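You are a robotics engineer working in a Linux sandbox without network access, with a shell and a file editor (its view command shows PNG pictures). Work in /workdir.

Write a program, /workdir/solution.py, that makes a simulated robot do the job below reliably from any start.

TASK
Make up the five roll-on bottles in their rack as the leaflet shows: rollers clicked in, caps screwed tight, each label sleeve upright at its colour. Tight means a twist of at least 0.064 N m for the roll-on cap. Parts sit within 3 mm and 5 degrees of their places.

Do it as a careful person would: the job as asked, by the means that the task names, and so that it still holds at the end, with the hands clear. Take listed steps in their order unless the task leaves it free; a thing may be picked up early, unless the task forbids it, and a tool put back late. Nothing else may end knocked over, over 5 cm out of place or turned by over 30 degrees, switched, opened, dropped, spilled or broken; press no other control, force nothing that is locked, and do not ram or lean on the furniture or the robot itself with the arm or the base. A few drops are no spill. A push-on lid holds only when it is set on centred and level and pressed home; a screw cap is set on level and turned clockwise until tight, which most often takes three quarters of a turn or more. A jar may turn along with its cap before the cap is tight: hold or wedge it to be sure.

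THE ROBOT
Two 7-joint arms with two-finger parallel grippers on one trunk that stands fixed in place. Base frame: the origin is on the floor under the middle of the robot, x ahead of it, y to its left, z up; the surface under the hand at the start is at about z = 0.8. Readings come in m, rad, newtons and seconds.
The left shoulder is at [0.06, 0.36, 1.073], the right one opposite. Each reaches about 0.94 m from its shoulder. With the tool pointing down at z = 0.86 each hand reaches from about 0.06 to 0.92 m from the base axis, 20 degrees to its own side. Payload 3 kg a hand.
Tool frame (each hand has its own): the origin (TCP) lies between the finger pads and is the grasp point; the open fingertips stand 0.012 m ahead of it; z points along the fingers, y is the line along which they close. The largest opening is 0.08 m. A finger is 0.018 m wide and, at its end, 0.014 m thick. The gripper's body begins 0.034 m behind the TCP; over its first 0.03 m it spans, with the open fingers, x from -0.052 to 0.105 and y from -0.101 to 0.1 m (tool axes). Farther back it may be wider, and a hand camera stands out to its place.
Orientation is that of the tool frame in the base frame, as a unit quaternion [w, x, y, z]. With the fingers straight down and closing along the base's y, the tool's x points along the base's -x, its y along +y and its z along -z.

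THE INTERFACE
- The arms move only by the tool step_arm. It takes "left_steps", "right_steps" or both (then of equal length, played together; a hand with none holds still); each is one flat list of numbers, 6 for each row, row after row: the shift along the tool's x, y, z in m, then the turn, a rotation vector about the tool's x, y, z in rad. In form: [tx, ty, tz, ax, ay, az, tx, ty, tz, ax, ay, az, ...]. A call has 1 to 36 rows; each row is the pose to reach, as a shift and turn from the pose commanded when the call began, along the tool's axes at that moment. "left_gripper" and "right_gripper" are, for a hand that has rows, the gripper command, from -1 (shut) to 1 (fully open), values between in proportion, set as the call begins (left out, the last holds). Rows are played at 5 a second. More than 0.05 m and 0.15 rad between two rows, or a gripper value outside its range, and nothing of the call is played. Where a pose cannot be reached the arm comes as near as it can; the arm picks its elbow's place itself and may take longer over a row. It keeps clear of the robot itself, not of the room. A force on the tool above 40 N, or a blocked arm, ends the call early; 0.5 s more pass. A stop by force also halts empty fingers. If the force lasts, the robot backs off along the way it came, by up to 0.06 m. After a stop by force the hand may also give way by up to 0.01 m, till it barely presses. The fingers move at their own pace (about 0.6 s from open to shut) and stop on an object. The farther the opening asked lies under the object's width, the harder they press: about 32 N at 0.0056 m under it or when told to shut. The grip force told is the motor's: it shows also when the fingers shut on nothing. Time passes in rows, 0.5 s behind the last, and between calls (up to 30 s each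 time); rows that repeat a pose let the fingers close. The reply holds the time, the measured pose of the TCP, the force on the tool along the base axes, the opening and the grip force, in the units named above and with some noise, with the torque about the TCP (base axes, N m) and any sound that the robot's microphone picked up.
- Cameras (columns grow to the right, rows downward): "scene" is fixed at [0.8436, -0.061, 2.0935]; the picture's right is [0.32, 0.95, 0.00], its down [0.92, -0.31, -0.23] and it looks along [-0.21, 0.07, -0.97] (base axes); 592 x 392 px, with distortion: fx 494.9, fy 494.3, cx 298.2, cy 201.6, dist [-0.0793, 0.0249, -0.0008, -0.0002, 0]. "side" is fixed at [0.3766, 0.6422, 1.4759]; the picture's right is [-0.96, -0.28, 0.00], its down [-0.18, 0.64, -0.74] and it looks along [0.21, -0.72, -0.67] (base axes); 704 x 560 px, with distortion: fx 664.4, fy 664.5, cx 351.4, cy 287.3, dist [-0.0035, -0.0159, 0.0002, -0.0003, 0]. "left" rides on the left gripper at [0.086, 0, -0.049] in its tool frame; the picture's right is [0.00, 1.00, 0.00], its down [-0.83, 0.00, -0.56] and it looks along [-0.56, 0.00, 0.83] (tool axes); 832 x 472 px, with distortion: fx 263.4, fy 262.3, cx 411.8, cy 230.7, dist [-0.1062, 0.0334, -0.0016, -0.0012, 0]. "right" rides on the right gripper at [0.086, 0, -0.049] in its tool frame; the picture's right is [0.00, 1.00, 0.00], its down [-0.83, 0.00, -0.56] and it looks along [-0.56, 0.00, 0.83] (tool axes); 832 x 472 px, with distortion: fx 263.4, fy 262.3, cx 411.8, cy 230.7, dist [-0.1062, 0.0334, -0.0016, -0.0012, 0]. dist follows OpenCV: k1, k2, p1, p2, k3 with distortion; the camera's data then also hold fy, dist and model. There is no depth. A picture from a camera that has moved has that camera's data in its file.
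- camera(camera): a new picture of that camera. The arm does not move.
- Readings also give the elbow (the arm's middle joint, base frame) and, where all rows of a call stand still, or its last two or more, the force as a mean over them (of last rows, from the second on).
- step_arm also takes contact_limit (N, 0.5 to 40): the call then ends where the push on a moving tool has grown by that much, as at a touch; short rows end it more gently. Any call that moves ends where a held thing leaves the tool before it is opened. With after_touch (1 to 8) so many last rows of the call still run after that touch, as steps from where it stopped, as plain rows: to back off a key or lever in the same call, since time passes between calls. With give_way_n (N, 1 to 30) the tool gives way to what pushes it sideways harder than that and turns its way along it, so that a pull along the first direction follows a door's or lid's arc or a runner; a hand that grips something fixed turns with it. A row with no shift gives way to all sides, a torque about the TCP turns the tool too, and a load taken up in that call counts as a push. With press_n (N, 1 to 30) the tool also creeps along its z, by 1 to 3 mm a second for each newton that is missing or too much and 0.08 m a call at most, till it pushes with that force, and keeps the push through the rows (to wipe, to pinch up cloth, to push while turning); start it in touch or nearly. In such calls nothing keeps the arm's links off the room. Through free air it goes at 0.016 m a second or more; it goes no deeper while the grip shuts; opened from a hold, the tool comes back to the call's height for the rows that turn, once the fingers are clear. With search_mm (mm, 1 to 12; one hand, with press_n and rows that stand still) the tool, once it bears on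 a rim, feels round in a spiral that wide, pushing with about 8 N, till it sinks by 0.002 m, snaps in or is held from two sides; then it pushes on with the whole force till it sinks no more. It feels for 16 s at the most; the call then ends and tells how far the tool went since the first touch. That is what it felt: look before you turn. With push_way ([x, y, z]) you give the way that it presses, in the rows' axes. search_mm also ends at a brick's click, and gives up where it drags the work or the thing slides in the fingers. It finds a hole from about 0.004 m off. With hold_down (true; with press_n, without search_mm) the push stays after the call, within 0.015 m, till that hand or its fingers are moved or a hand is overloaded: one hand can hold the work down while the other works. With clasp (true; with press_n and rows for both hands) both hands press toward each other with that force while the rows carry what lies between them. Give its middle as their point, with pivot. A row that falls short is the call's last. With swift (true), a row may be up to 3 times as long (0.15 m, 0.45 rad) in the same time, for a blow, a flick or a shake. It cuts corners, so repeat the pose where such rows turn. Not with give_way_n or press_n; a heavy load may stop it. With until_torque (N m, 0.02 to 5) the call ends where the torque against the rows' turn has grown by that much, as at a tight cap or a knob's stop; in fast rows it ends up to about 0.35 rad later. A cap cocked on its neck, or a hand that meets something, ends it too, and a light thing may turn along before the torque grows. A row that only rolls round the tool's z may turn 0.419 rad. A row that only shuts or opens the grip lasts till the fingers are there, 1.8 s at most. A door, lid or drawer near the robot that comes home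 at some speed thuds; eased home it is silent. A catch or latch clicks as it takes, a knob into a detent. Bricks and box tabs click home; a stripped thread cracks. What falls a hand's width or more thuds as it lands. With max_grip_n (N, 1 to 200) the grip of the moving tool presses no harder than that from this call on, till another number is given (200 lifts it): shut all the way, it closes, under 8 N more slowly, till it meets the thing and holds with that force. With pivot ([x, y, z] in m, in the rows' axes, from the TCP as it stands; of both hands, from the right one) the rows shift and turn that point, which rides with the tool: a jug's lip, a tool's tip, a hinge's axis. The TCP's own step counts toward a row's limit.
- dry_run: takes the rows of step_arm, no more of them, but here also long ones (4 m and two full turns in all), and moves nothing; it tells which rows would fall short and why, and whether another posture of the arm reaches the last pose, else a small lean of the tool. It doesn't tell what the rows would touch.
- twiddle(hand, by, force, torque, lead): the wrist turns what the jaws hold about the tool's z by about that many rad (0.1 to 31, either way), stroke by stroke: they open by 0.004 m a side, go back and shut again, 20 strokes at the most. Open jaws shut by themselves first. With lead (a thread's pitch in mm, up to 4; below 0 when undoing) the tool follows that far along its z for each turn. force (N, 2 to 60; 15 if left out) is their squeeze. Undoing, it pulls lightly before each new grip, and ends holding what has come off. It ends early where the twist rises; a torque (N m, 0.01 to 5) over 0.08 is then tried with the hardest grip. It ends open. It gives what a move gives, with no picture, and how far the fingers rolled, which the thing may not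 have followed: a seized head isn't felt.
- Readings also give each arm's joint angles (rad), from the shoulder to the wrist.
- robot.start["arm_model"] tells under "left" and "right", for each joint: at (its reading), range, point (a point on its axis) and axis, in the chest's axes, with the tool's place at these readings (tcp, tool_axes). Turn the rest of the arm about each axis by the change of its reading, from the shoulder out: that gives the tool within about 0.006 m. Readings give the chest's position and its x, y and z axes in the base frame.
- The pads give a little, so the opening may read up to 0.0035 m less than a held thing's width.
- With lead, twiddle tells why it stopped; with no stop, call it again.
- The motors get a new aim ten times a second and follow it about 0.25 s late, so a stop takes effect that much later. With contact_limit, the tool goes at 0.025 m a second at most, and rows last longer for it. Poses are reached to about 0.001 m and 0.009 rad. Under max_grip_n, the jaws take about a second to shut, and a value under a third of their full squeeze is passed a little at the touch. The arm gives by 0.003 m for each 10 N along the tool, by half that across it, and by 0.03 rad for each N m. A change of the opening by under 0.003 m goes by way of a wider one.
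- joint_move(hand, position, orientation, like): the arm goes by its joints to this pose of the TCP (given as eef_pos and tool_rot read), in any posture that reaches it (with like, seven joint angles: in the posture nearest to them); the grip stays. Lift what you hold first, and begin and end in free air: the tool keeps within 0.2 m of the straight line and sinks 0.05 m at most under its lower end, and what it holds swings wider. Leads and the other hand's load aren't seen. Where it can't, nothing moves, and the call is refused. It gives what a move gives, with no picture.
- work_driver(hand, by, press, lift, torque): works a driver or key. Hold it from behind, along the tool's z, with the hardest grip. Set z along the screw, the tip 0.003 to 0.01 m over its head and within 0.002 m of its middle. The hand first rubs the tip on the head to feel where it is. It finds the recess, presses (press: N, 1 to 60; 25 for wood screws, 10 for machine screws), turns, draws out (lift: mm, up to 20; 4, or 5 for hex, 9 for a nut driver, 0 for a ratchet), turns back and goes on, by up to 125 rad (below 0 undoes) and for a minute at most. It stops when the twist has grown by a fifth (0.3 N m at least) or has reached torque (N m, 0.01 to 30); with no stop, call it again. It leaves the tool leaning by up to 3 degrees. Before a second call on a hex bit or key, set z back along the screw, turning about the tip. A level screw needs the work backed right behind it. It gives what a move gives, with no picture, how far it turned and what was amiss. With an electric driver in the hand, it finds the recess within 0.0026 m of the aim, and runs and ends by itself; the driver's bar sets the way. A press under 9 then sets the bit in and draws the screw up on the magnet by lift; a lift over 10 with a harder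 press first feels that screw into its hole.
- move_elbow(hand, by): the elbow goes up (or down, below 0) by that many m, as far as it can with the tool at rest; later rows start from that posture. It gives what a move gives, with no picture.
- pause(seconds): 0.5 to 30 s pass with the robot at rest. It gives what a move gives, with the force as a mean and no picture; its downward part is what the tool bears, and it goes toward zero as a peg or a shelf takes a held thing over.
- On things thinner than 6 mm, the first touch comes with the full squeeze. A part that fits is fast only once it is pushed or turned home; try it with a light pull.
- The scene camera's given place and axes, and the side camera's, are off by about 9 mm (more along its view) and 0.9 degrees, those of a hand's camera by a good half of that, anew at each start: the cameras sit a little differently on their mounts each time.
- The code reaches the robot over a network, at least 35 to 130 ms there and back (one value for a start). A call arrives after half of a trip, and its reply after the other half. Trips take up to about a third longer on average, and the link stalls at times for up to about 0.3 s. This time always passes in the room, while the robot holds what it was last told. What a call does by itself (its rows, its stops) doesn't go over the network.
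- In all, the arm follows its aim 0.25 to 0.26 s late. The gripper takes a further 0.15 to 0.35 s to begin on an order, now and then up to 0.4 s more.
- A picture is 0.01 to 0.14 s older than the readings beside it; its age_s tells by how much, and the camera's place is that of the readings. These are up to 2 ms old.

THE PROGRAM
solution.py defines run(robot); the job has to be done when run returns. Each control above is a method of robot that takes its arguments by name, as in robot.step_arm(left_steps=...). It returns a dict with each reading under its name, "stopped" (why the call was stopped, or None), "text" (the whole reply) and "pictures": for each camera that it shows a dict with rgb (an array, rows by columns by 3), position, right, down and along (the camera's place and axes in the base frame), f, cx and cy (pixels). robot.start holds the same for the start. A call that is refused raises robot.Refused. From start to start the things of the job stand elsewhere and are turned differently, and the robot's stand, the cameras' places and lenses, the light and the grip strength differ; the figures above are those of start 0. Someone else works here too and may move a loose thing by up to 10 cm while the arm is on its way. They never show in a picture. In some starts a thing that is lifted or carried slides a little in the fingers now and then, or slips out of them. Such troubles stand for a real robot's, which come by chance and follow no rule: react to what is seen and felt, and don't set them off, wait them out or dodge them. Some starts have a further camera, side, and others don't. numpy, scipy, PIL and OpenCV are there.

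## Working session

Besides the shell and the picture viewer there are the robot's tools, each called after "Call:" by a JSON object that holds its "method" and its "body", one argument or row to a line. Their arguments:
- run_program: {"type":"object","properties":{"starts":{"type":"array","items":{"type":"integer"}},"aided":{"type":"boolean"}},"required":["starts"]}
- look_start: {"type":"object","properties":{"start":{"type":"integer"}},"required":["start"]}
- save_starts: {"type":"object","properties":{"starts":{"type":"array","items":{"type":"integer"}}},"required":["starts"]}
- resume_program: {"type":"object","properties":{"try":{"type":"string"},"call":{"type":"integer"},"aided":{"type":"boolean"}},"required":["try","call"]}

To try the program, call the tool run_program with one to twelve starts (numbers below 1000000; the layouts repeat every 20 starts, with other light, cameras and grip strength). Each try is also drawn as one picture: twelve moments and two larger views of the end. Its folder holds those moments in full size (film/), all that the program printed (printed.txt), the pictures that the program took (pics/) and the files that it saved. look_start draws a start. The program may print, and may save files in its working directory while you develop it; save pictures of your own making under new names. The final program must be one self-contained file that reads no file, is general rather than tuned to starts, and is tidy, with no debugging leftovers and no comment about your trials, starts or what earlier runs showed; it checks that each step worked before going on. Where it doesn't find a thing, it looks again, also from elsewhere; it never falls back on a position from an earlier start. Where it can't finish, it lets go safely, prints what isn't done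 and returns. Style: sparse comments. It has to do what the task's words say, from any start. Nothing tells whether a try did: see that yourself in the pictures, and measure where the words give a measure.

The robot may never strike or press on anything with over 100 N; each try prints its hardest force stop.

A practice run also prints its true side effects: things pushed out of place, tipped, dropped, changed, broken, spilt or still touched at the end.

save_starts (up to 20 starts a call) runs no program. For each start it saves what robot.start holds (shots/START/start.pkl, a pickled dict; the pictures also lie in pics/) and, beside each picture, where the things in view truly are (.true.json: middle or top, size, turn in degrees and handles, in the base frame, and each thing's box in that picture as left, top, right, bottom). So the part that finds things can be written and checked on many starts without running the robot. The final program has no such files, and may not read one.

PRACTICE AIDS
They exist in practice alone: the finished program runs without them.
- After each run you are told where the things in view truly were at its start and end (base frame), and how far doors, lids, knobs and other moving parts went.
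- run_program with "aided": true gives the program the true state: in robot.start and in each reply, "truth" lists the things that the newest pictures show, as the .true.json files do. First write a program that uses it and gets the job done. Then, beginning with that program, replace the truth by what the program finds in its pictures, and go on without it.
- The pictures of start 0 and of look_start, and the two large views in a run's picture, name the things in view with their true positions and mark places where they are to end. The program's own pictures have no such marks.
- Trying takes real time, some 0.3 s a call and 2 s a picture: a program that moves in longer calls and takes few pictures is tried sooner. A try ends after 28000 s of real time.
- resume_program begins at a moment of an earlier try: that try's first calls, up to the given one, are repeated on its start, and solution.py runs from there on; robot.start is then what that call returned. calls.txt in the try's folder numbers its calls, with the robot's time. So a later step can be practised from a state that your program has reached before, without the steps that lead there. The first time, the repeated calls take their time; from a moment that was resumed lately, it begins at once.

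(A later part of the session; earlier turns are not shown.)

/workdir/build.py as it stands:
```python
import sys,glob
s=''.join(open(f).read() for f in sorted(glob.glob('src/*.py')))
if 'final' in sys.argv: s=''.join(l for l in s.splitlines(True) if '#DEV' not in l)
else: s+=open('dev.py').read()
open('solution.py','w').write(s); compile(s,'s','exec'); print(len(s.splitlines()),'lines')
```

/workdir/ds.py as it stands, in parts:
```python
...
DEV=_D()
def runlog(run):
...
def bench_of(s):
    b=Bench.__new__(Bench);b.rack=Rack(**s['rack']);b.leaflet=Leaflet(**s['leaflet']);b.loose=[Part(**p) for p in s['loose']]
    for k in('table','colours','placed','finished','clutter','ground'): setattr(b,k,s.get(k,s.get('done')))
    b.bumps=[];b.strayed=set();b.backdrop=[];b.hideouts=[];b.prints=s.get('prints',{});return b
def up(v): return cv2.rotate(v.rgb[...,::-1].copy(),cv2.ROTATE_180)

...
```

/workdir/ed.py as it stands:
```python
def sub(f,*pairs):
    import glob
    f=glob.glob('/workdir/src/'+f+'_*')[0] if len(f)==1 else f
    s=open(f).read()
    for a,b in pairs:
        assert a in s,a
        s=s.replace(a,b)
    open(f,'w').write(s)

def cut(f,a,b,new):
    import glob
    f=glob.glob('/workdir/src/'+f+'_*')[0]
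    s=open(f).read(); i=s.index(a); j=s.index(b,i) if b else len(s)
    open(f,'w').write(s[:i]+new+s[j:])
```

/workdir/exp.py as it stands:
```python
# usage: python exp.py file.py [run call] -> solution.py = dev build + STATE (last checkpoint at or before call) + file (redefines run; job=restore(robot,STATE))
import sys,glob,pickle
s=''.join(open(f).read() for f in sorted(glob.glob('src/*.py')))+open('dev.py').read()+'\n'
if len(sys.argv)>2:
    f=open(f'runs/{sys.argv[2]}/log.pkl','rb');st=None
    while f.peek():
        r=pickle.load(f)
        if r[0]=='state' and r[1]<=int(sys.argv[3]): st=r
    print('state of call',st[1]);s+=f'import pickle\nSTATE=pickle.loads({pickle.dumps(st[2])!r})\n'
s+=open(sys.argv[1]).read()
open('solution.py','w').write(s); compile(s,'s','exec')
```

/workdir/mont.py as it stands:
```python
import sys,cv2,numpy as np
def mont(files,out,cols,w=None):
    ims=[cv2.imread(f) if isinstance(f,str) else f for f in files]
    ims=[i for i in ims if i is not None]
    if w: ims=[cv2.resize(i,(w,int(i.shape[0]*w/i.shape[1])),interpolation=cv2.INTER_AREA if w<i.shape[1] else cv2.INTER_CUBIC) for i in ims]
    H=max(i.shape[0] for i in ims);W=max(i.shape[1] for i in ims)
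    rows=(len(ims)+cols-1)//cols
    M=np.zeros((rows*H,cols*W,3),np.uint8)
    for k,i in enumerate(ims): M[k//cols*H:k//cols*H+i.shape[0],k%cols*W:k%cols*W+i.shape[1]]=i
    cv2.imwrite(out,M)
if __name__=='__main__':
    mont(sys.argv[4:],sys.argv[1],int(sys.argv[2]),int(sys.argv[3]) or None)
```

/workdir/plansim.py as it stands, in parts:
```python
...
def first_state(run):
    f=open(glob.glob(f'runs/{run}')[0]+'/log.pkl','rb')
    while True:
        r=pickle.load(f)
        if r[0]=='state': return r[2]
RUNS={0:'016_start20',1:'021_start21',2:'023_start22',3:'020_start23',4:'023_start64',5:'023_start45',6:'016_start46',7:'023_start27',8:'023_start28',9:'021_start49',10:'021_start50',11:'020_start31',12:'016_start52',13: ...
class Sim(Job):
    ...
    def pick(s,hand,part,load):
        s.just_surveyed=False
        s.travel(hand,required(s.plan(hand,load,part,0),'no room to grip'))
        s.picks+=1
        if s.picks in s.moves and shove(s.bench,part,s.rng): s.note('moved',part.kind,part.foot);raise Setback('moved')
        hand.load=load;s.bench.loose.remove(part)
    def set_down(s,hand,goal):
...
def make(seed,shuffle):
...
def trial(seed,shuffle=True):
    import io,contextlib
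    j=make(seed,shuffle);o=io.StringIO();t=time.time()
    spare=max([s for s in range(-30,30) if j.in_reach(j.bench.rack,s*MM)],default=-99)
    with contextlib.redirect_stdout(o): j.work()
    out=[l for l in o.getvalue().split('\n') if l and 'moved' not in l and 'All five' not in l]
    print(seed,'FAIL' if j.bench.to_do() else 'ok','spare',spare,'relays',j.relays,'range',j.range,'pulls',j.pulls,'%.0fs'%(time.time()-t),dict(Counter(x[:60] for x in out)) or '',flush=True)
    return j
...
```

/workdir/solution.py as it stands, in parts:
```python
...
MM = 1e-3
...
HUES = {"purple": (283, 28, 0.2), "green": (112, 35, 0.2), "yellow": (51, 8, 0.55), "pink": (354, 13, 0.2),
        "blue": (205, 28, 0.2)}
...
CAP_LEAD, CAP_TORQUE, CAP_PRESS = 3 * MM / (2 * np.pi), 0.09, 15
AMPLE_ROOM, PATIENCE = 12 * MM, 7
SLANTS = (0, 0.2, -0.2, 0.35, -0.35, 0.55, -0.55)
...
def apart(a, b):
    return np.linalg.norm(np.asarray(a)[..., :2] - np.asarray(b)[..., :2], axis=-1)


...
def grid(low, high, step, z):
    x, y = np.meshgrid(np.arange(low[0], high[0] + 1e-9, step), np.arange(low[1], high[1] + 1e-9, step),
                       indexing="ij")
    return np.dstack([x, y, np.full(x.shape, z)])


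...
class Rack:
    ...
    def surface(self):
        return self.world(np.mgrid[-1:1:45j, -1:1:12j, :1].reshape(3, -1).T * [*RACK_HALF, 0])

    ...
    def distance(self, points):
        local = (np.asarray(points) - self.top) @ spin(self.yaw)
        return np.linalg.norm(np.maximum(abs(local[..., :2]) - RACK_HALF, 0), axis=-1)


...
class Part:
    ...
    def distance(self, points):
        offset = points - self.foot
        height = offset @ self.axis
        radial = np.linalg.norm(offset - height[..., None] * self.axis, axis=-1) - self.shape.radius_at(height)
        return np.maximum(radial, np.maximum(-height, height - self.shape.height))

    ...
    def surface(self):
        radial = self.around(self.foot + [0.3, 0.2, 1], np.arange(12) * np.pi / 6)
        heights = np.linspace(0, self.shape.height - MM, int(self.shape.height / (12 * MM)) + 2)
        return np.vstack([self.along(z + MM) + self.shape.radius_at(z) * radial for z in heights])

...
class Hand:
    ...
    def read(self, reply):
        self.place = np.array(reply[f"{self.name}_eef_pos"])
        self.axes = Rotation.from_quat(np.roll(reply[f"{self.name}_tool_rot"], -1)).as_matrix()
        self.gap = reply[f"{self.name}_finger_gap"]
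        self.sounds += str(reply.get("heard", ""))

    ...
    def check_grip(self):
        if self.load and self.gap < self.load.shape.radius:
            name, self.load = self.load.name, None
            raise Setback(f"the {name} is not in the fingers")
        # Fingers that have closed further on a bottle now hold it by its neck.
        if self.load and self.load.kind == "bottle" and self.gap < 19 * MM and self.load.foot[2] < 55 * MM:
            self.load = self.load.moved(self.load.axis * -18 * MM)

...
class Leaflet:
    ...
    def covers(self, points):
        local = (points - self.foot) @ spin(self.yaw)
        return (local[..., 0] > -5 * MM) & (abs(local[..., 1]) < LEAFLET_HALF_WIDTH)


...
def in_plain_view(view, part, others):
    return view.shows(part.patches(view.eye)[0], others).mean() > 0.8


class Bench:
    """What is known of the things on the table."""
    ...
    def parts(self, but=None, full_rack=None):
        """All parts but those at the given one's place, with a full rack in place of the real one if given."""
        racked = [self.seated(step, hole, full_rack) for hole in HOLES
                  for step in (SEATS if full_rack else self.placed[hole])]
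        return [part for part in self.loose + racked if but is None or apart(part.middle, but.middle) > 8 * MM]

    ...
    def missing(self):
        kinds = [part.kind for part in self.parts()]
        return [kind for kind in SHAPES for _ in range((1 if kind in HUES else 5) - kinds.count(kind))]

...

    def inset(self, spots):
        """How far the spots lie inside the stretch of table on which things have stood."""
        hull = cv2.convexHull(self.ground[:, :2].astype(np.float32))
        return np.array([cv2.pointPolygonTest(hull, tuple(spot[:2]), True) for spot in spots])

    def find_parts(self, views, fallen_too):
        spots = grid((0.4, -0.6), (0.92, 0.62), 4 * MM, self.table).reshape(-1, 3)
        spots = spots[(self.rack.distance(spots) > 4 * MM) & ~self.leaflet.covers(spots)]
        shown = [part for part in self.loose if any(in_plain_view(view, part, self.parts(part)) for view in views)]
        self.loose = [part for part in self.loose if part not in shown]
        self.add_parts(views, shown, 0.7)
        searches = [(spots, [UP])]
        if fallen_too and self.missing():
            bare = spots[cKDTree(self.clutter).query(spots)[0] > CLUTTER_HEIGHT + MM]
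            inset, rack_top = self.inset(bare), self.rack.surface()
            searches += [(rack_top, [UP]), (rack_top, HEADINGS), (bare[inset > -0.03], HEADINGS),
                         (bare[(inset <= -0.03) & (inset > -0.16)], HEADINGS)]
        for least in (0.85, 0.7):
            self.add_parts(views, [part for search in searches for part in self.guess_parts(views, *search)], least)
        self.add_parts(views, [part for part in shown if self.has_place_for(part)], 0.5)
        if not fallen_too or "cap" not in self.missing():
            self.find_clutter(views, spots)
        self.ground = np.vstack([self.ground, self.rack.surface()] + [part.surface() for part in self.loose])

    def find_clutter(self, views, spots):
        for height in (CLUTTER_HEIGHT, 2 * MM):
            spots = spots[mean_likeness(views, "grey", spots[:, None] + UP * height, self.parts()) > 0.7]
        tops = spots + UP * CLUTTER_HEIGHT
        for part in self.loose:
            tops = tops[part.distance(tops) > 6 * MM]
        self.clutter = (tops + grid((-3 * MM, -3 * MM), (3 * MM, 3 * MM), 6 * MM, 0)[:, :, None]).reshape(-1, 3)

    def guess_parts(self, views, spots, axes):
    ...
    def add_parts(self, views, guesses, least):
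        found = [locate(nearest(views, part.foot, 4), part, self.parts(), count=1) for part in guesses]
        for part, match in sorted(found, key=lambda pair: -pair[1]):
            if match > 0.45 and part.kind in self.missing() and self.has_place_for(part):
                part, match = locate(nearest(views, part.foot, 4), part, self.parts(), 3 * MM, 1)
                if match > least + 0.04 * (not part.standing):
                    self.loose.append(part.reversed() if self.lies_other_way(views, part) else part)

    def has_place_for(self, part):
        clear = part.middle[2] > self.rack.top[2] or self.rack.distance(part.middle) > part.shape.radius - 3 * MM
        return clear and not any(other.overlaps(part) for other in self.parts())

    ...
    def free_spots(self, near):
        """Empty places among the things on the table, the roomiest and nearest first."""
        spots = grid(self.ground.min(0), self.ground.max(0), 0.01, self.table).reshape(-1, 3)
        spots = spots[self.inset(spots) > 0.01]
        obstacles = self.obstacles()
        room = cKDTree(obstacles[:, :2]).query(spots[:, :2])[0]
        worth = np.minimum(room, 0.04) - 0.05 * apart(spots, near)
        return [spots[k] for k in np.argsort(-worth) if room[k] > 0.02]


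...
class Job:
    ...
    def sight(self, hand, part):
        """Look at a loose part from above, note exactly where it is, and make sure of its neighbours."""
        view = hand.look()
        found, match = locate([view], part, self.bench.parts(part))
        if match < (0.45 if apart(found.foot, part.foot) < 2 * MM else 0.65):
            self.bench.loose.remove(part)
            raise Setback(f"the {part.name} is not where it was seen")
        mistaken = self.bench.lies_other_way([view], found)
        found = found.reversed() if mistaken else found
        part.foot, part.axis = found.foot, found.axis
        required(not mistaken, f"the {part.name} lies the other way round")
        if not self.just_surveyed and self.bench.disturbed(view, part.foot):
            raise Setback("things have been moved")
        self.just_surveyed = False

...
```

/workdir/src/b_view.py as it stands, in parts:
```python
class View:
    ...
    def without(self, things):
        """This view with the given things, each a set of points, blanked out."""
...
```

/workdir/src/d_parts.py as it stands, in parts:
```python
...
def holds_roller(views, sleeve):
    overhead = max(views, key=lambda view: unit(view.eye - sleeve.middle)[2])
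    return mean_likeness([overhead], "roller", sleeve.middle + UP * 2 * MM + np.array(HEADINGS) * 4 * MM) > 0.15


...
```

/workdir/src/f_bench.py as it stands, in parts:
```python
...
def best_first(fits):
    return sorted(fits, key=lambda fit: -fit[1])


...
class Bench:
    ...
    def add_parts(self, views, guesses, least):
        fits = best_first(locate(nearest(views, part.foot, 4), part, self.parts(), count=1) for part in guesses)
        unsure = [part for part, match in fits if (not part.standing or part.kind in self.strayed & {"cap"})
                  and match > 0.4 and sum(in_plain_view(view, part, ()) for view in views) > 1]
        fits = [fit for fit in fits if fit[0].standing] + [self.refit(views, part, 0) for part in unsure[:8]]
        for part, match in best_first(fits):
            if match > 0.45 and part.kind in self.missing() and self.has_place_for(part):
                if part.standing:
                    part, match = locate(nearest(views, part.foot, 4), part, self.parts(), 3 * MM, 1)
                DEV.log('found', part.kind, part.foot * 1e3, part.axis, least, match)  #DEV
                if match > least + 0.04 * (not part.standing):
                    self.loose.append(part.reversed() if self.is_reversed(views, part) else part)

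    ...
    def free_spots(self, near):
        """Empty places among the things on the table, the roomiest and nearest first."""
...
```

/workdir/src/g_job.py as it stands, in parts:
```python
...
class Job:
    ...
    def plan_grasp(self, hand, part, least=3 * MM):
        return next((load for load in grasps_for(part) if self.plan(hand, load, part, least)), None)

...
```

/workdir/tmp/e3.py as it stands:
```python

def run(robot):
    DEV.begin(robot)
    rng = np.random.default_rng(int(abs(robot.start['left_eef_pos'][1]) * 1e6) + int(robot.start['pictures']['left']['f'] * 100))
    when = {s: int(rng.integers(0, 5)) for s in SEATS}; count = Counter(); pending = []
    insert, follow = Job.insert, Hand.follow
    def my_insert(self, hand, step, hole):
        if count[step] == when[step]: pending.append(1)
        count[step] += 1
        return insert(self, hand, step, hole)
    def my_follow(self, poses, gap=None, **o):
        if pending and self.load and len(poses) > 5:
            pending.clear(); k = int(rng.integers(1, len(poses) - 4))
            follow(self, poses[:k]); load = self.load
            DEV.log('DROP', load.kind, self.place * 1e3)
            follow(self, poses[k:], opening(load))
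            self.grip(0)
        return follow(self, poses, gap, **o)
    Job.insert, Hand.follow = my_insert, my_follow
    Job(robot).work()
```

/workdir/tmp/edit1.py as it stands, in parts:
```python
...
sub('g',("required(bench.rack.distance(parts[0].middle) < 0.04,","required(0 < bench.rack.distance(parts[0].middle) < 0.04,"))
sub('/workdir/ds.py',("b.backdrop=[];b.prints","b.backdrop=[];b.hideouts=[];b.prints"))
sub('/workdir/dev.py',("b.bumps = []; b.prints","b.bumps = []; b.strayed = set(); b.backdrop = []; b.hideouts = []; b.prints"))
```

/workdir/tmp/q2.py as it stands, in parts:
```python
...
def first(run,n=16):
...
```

```bash
cd /workdir && cat > tmp/edit2.py <<'E'
exec(open('ed.py').read())
cut('f',"    def inset(self, spots):","    def find_clutter",'''    def find_parts(self, views, fallen_too):
        """Look for the parts where they were, then for the missing ones everywhere; the surer matches come first."""
        spots = grid((0.4, -0.6), (0.92, 0.62), 4 * MM, self.table).reshape(-1, 3)
        spots = spots[(self.rack.distance(spots) > 4 * MM) & ~self.leaflet.covers(spots)]
        shown = [part for part in self.loose if any(in_plain_view(view, part, self.parts(part)) for view in views)]
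        lying = [part for part in shown if not part.standing]
        self.loose = [part for part in self.loose if part not in shown]
        for least_old, least_new in ((0.7, 0.85), (0.6, 0.7)):
            self.add_parts(views, [part for part in shown if part.standing and self.has_place_for(part)], least_old)
            self.strayed.update(self.missing() if fallen_too else ())
            self.hideouts = [part for part in self.loose
                             if part.kind in HUES and "roller" in self.missing() and holds_roller(views, part)]
            self.add_parts(views, [*lying, *self.guess_parts(views, spots, fallen_too)], least_new)
        self.add_parts(views, [part for part in shown if self.has_place_for(part)], 0.5)
        if not fallen_too or "cap" not in self.missing():
            self.find_clutter(views, spots)
        self.backdrop = self.backdrop or [view.without(part.surface() for part in self.loose) for view in views]

''')
sub('f',("        for part, match in best_first(fits):\n","        for part, match in sorted(fits, key=lambda fit: max(apart(fit[0].foot, self.rack.top), NEAR_RACK) - fit[1]):\n"),
("""        spots = grid(self.ground.min(0), self.ground.max(0), 0.01, self.table).reshape(-1, 3)
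        spots = spots[self.inset(spots) > 0.01]
        obstacles = self.obstacles()
        room = cKDTree(obstacles[:, :2]).query(spots[:, :2])[0]
""","""        ground = np.vstack([self.ground, self.rack.surface()] + [part.surface() for part in self.loose])
        hull = cv2.convexHull(ground[:, :2].astype(np.float32))
        spots = grid(ground.min(0), ground.max(0), 0.01, self.table).reshape(-1, 3)
        spots = spots[[cv2.pointPolygonTest(hull, tuple(spot[:2]), True) > 0.01 for spot in spots]]
        room = cKDTree(self.obstacles()[:, :2]).query(spots[:, :2])[0]
"""),
('"""Empty places among the things on the table, the roomiest and nearest first."""','"""Empty places on the stretch of table where things stand or have stood, the roomiest and nearest first."""'))
sub('a',("AMPLE_ROOM, PATIENCE = 12 * MM, 7","AMPLE_ROOM, NEAR_RACK, PATIENCE = 12 * MM, 0.45, 7"))
sub('g',("""        self.bench.loose.remove(part)
        self.bench.bumps = []
        hand.check_grip()
""","""        self.bench.loose.remove(part)
        self.bench.bumps = []
        hand.check_grip()
        self.bench.ground = np.vstack([self.bench.ground, part.surface()])
"""))
sub('/workdir/ds.py',("def up(v):","""def _inset(b,spots):
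    hull=cv2.convexHull(np.vstack([b.ground,b.rack.surface()])[:,:2].astype(np.float32))
    return np.array([cv2.pointPolygonTest(hull,tuple(s[:2]),True) for s in spots])
Bench.inset=_inset
def up(v):"""))
E
python - < tmp/edit2.py && python build.py final && python lint.py; cp tmp/final_033.py solution.py; cat t_plan2.py
```

```text
1572 lines
unused globals {'hole', 'run', 'SLEEVE'}
unused attrs {'__init__'}
unknown attrs set()
long lines []
import sys;B=sys.argv[1:];sys.argv=sys.argv[:1]
exec(open('t_plan.py').read())
ST={s:states(f'035_start{s}') for s in (120,121,122,123,125,126,129,135)}
def case(seed):
    rng=np.random.default_rng(seed);s=list(ST)[seed%8];run=f'035_start{s}';step=list(SEATS)[seed//8%4]
    kind=rng.choice(list(HUES)) if step=='sleeve' else step
    j=setup(run,step,Part(kind,np.array([0.,0,0])),ST[s]);b=j.bench;b.loose.pop();b.ground=b.ground[:-1]
    def free(p):
        f=np.vstack([p.surface(),p.moved(p.axis*-MM).surface()]);top=p.middle[2]>b.rack.top[2]
        return (top or b.rack.distance(f).min()>0) and cKDTree(b.clutter[:,:2]).query(f[:,:2])[0].min()>1.3*MM and not b.leaflet.covers(f).any() and all(o.distance(f).min()>0 for o in b.parts())
    mode=rng.choice(['roll','top','inv'],p=[.7,.2,.1])
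    if mode=='inv' and step in('bottle','roller'): mode='roll'
    while True:
        a=spin(rng.uniform(0,7))[:,0]
        if mode=='top': p=resting(kind,b.rack.world([rng.uniform(-.12,.12),rng.uniform(-.028,-.01),0]),UP if rng.random()<.7 else a)
        else:
            p=resting(kind,np.array([rng.uniform(.55,.75),b.rack.top[1]+rng.uniform(-.25,.25),b.table]),-UP if mode=='inv' else a)
        if free(p): break
    hit=False
    if mode=='roll':
        for _ in range(int(rng.uniform(0,80))):
            q=p.moved(np.cross(a,UP)*MM)
            if not free(q): hit=True;break
            p=q
    return setup(run,step,p,ST[s]),step,p,mode,hit
if B:
  for seed in (range(int(B[0]),int(B[1])) if len(B)==2 else map(int,B)):
    j,step,p,mode,hit=case(seed);b=j.bench;t0=time.time();f=p.surface();d=(b.rack.distance(f).min()*1e3,cKDTree(b.clutter[:,:2]).query(f[:,:2])[0].min()*1e3)
    loc=((p.middle-b.rack.top)@spin(b.rack.yaw)*1e3).round()[:2]
    r=attempt(j,step)
    print(seed,step,mode,int(p.standing),loc,'rack %.0f tray %.0f'%d,*r,'%.0fs'%(time.time()-t0),flush=True)
```

```bash
cd /workdir && export OMP_NUM_THREADS=1 OPENBLAS_NUM_THREADS=1
sed -i 's/hand.load=load;s.bench.loose.remove(part)/hand.load=load;s.bench.loose.remove(part);s.bench.ground=np.vstack([s.bench.ground,part.surface()])/' plansim.py
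cat > tmp/q9.py <<'E'
exec(open('ds.py').read())
cv2.setNumThreads(1)
DEV.quiet=True
P,S=runlog('036_start140');b=bench_of(S[0][1]);true=list(b.loose);b.loose=[];b.ground=np.zeros((0,3))
t=time.time();b.find_parts(P[0:3]+P[8:11],False)
def show(): print(len(b.loose),b.missing(),b.strayed,[(p.kind,p.foot*1e3,p.axis) for p in b.loose if not p.upright or not any(q.kind==p.kind and apart(q.foot,p.foot)<.004 for q in true)],[h.kind for h in b.hideouts],len(b.free_spots(b.rack.top)),time.time()-t)
show()
for k in (26,37,55,66,79,90):
    t=time.time();b.find_parts(P[k-7:k+1],True);show()
E
(timeout 500 python - < tmp/q9.py > tmp/q9.txt 2>&1; timeout 300 python - 0 20 < plansim.py > tmp/ps.txt 2>&1) & timeout 400 python - 0 96 < t_plan2.py > tmp/p2.txt 2>&1; wait; cat tmp/q9.txt; cat tmp/ps.txt; grep -c ok tmp/p2.txt; grep -E "FAIL|inv" tmp/p2.txt | cut -c1-170
```

```text
20 [] set() [] [] 275 9.642077922821045
20 [] {'cap', 'bottle'} [('cap', array([ 521.91, -182.69,  800.3 ]), array([0., 0., 1.]))] [] 290 35.493502378463745
20 [] {'cap', 'bottle', 'roller'} [('cap', array([722.08, 365.68, 812.3 ]), array([-0.04,  1.  ,  0.  ]))] [] 347 66.15539503097534
20 [] {'cap', 'bottle', 'roller', 'yellow'} [('cap', array([ 538.31, -373.93,  832.3 ]), array([ 0.,  0., -1.])), ('yellow', array([ 581.94, -294.99,  814.8 ]), array([ 0.93, -0.37,  0.  ]))] [] 380 29.315060138702393
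19 ['bottle'] {'cap', 'bottle', 'roller', 'yellow'} [('cap', array([ 538.61, -373.82,  832.3 ]), array([ 0.,  0., -1.])), ('yellow', array([ 526.6 , -301.31,  814.8 ]), array([ 0.71, -0.71,  0.  ]))] [] 470 50.001495122909546
19 ['roller'] {'cap', 'bottle', 'roller', 'yellow'} [('cap', array([ 538.7 , -373.78,  832.3 ]), array([ 0.,  0., -1.])), ('yellow', array([ 589.43, -344.99,  800.3 ]), array([0., 0., 1.]))] ['pink'] 391 72.36396312713623
20 [] {'cap', 'pink', 'roller', 'yellow', 'bottle'} [('cap', array([ 538.47, -373.8 ,  832.3 ]), array([ 0.,  0., -1.])), ('yellow', array([ 589.32, -345.09,  800.3 ]), array([0., 0., 1.])), ('roller', array([617.49, -14.79, 800.3 ]), array([0., 0., 1.])), ('pink', array([ 618.28, -135.62,  800.3 ]), array([0., 0., 1.]))] [] 366 34.37328267097473
0 ok spare 29 relays 0 range 29 pulls [] 2s 
1 ok spare 29 relays 0 range 29 pulls [] 3s 
2 ok spare 9 relays 0 range 15 pulls [] 3s 
3 ok spare -21 relays 3 range 30 pulls [(31, 0)] 9s 
4 ok spare -8 relays 4 range 23 pulls [(17, 0)] 11s 
5 ok spare 26 relays 0 range 20 pulls [] 3s 
6 ok spare 29 relays 0 range 28 pulls [] 2s 
7 ok spare 15 relays 1 range 16 pulls [] 4s 
8 ok spare 14 relays 1 range 15 pulls [] 4s 
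9 ok spare -16 relays 1 range 30 pulls [(26, 0)] 6s 
10 ok spare -10 relays 0 range 29 pulls [(19, 0)] 13s 
11 ok spare 12 relays 0 range 15 pulls [] 3s 
12 ok spare 11 relays 0 range 15 pulls [] 2s 
13 ok spare 21 relays 0 range 19 pulls [] 6s 
14 ok spare 29 relays 0 range 28 pulls [] 3s 
15 ok spare 27 relays 0 range 25 pulls [] 2s 
16 ok spare -11 relays 3 range 30 pulls [(20, 0)] 6s 
17 ok spare -16 relays 3 range 30 pulls [(26, 0)] 8s 
18 ok spare -16 relays 5 range 30 pulls [(25, 0)] 10s 
19 ok spare 28 relays 0 range 29 pulls [(19, 9)] 25s 
88
9 roller top 0 [ 25. -14.] rack 0 tray 124 FAIL 0 [] {'a roller is out of reach.': 7} 13s
10 roller roll 0 [181.  18.] rack 39 tray 203 FAIL 0 [] {'a roller is out of reach.': 7} 5s
30 sleeve roll 0 [-95. -52.] rack 0 tray 63 FAIL 0 [] {'the rack is out of reach.': 7} 9s
41 roller roll 0 [ -73. -145.] rack 103 tray 2 FAIL 0 [] {'a roller is out of reach.': 7} 8s
47 roller top 0 [ -8. -26.] rack 0 tray 168 FAIL 0 [] {'a roller is out of reach.': 7} 9s
49 cap roll 0 [ -78. -137.] rack 87 tray 2 FAIL 1 [] {'a cap is out of reach.': 7} 10s
51 cap inv 1 [-157. -175.] rack 133 tray 103 ok 1 []  15s
55 cap top 1 [-68. -24.] rack 0 tray 169 FAIL 0 [] {'a cap is out of reach.': 7} 49s
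58 sleeve top 1 [-70. -13.] rack 0 tray 128 FAIL 0 [] {'a sleeve is out of reach.': 7} 67s
63 sleeve inv 1 [-144.   86.] rack 41 tray 62 ok 1 []  8s
82 cap inv 1 [-245. -131.] rack 139 tray 105 ok 1 []  1s
91 sleeve inv 1 [-171. -159.] rack 119 tray 113 ok 1 []  26s
95 sleeve inv 1 [-38. 104.] rack 57 tray 37 ok 1 []  15s
```

```bash
cd /workdir && export OMP_NUM_THREADS=1 OPENBLAS_NUM_THREADS=1; cat > tmp/q10.py <<'E'
exec(open('plansim.py').read())
print(bench_of(first_state(RUNS[19])).missing())
j=trial(19,False);print(*j.trace,sep='\n');print(j.bench.rack.top)
print([(p.kind,p.foot) for p in make(19,False).bench.loose if p.kind=='roller'])
E
python - < tmp/q10.py; sed -i 's/for k in (26,37,55,66,79,90)/for k in (26,40,55,69,79,90)/' tmp/q9.py; grep -E "^#.* rack " runs/036_start140/out.txt | cut -d' ' -f2 | tr '\n' ' '; timeout 400 python - < tmp/q9.py | cut -c1-330
```

```text
[]
19 ok spare 28 relays 0 range 29 pulls [(19, 9)] 26s 
pull [  0. -20.   0.] 9
[0.73 0.08 0.83]
[('roller', array([0.51, 0.03, 0.8 ])), ('roller', array([ 0.54, -0.16,  0.8 ])), ('roller', array([0.55, 0.29, 0.8 ])), ('roller', array([0.57, 0.26, 0.8 ])), ('roller', array([0.75, 0.26, 0.8 ]))]
p2 p26 p40 p55 p69 p79 p90 p98 20 [] set() [] [] 275 8.851484060287476
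20 [] {'cap', 'bottle'} [('cap', array([ 521.91, -182.69,  800.3 ]), array([0., 0., 1.]))] [] 290 32.63890838623047
20 [] {'cap', 'bottle'} [('cap', array([ 538.68, -374.02,  832.3 ]), array([ 0.,  0., -1.]))] [] 388 26.108967542648315
20 [] {'cap', 'bottle', 'yellow'} [('cap', array([ 538.31, -373.93,  832.3 ]), array([ 0.,  0., -1.])), ('yellow', array([ 581.94, -294.99,  814.8 ]), array([ 0.93, -0.37,  0.  ]))] [] 380 18.975011825561523
20 [] {'cap', 'bottle', 'yellow'} [('cap', array([ 538.5 , -373.93,  832.3 ]), array([ 0.,  0., -1.])), ('yellow', array([ 589.27, -345.09,  800.3 ]), array([0., 0., 1.]))] [] 402 26.320301294326782
19 ['roller'] {'cap', 'roller', 'bottle', 'yellow'} [('cap', array([ 538.7 , -373.78,  832.3 ]), array([ 0.,  0., -1.])), ('yellow', array([ 589.43, -344.99,  800.3 ]), array([0., 0., 1.]))] ['pink'] 391 50.171488523483276
20 [] {'cap', 'bottle', 'pink', 'roller', 'yellow'} [('cap', array([ 538.47, -373.81,  832.3 ]), array([ 0.,  0., -1.])), ('yellow', array([ 589.32, -345.09,  800.3 ]), array([0., 0., 1.])), ('roller', array([617.49, -14.79, 800.3 ]), array([0., 0., 1.])), ('pink', array([ 618.28, -135.62,  800.3 ]), array([0., 0., 1.]))] [] 366
```

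```bash
cd /workdir && export OMP_NUM_THREADS=1 OPENBLAS_NUM_THREADS=1; cat > tmp/q10.py <<'E'
exec(open('plansim.py').read())
j=make(19,False);b=j.bench
p=[p for p in b.loose if p.kind=='roller' and p.foot[0]>.74][0]
print(p.foot*1e3,b.rack.distance(p.foot),b.leaflet.distance(p.foot),sorted([(round(float(apart(q.foot,p.foot))*1e3),q.kind) for q in b.loose])[:4],np.sort(apart(b.clutter,p.foot))[:40:4]*1e3)
b.loose=[p]
for h in j.hands: print(h.name,[bool(j.plan_grasp(h,p,l*MM)) for l in (3,2,1,.5)])
E
python - < tmp/q10.py; grep -E "INSTALL|RELAY|PULL|SETB" runs/023_start39/out.txt | sed -n 5,14p | cut -c1-120; mv src src_new; cp -r src_v7 src; python - 19 20 < plansim.py; rm -r src; mv src_new src
```

```text
[753.61 255.65 800.2 ] 0.025843516569057645 0.04526877469324864 [(0, 'roller'), (42, 'bottle'), (104, 'green'), (132, 'bottle')] [191.19 193.71 195.15 196.84 198.04 198.74 199.38 200.02 200.64 200.98]
left [False, False, False, False]
right [False, False, False, False]
#99 p33 INSTALL left bottle 2 [553.31 353.98 800.2 ] [-0.  0. -1.]
#119 p37 INSTALL left bottle 3 [622.79 282.23 800.2 ] [-0.  0. -1.]
#140 p41 SETBACK a bottle is missing
#158 p49 SETBACK a bottle is missing
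#176 p57 SETBACK a bottle is missing
#194 p65 SETBACK a bottle is missing
#212 p73 SETBACK a bottle is missing
#230 p81 SETBACK a bottle is missing
#248 p89 SETBACK a bottle is missing
19 ok spare 28 relays 0 range 29 pulls [(19, 9)] 26s 
```

```bash
cd /workdir && cp -r src src_v8 && python exp.py tmp/e3.py && python lint.py | head -3
```

```text
unused globals {'SLEEVE', 'restore', 'run', 'hole'}
unused attrs {'__init__', 'cpu'}
unknown attrs set()
```

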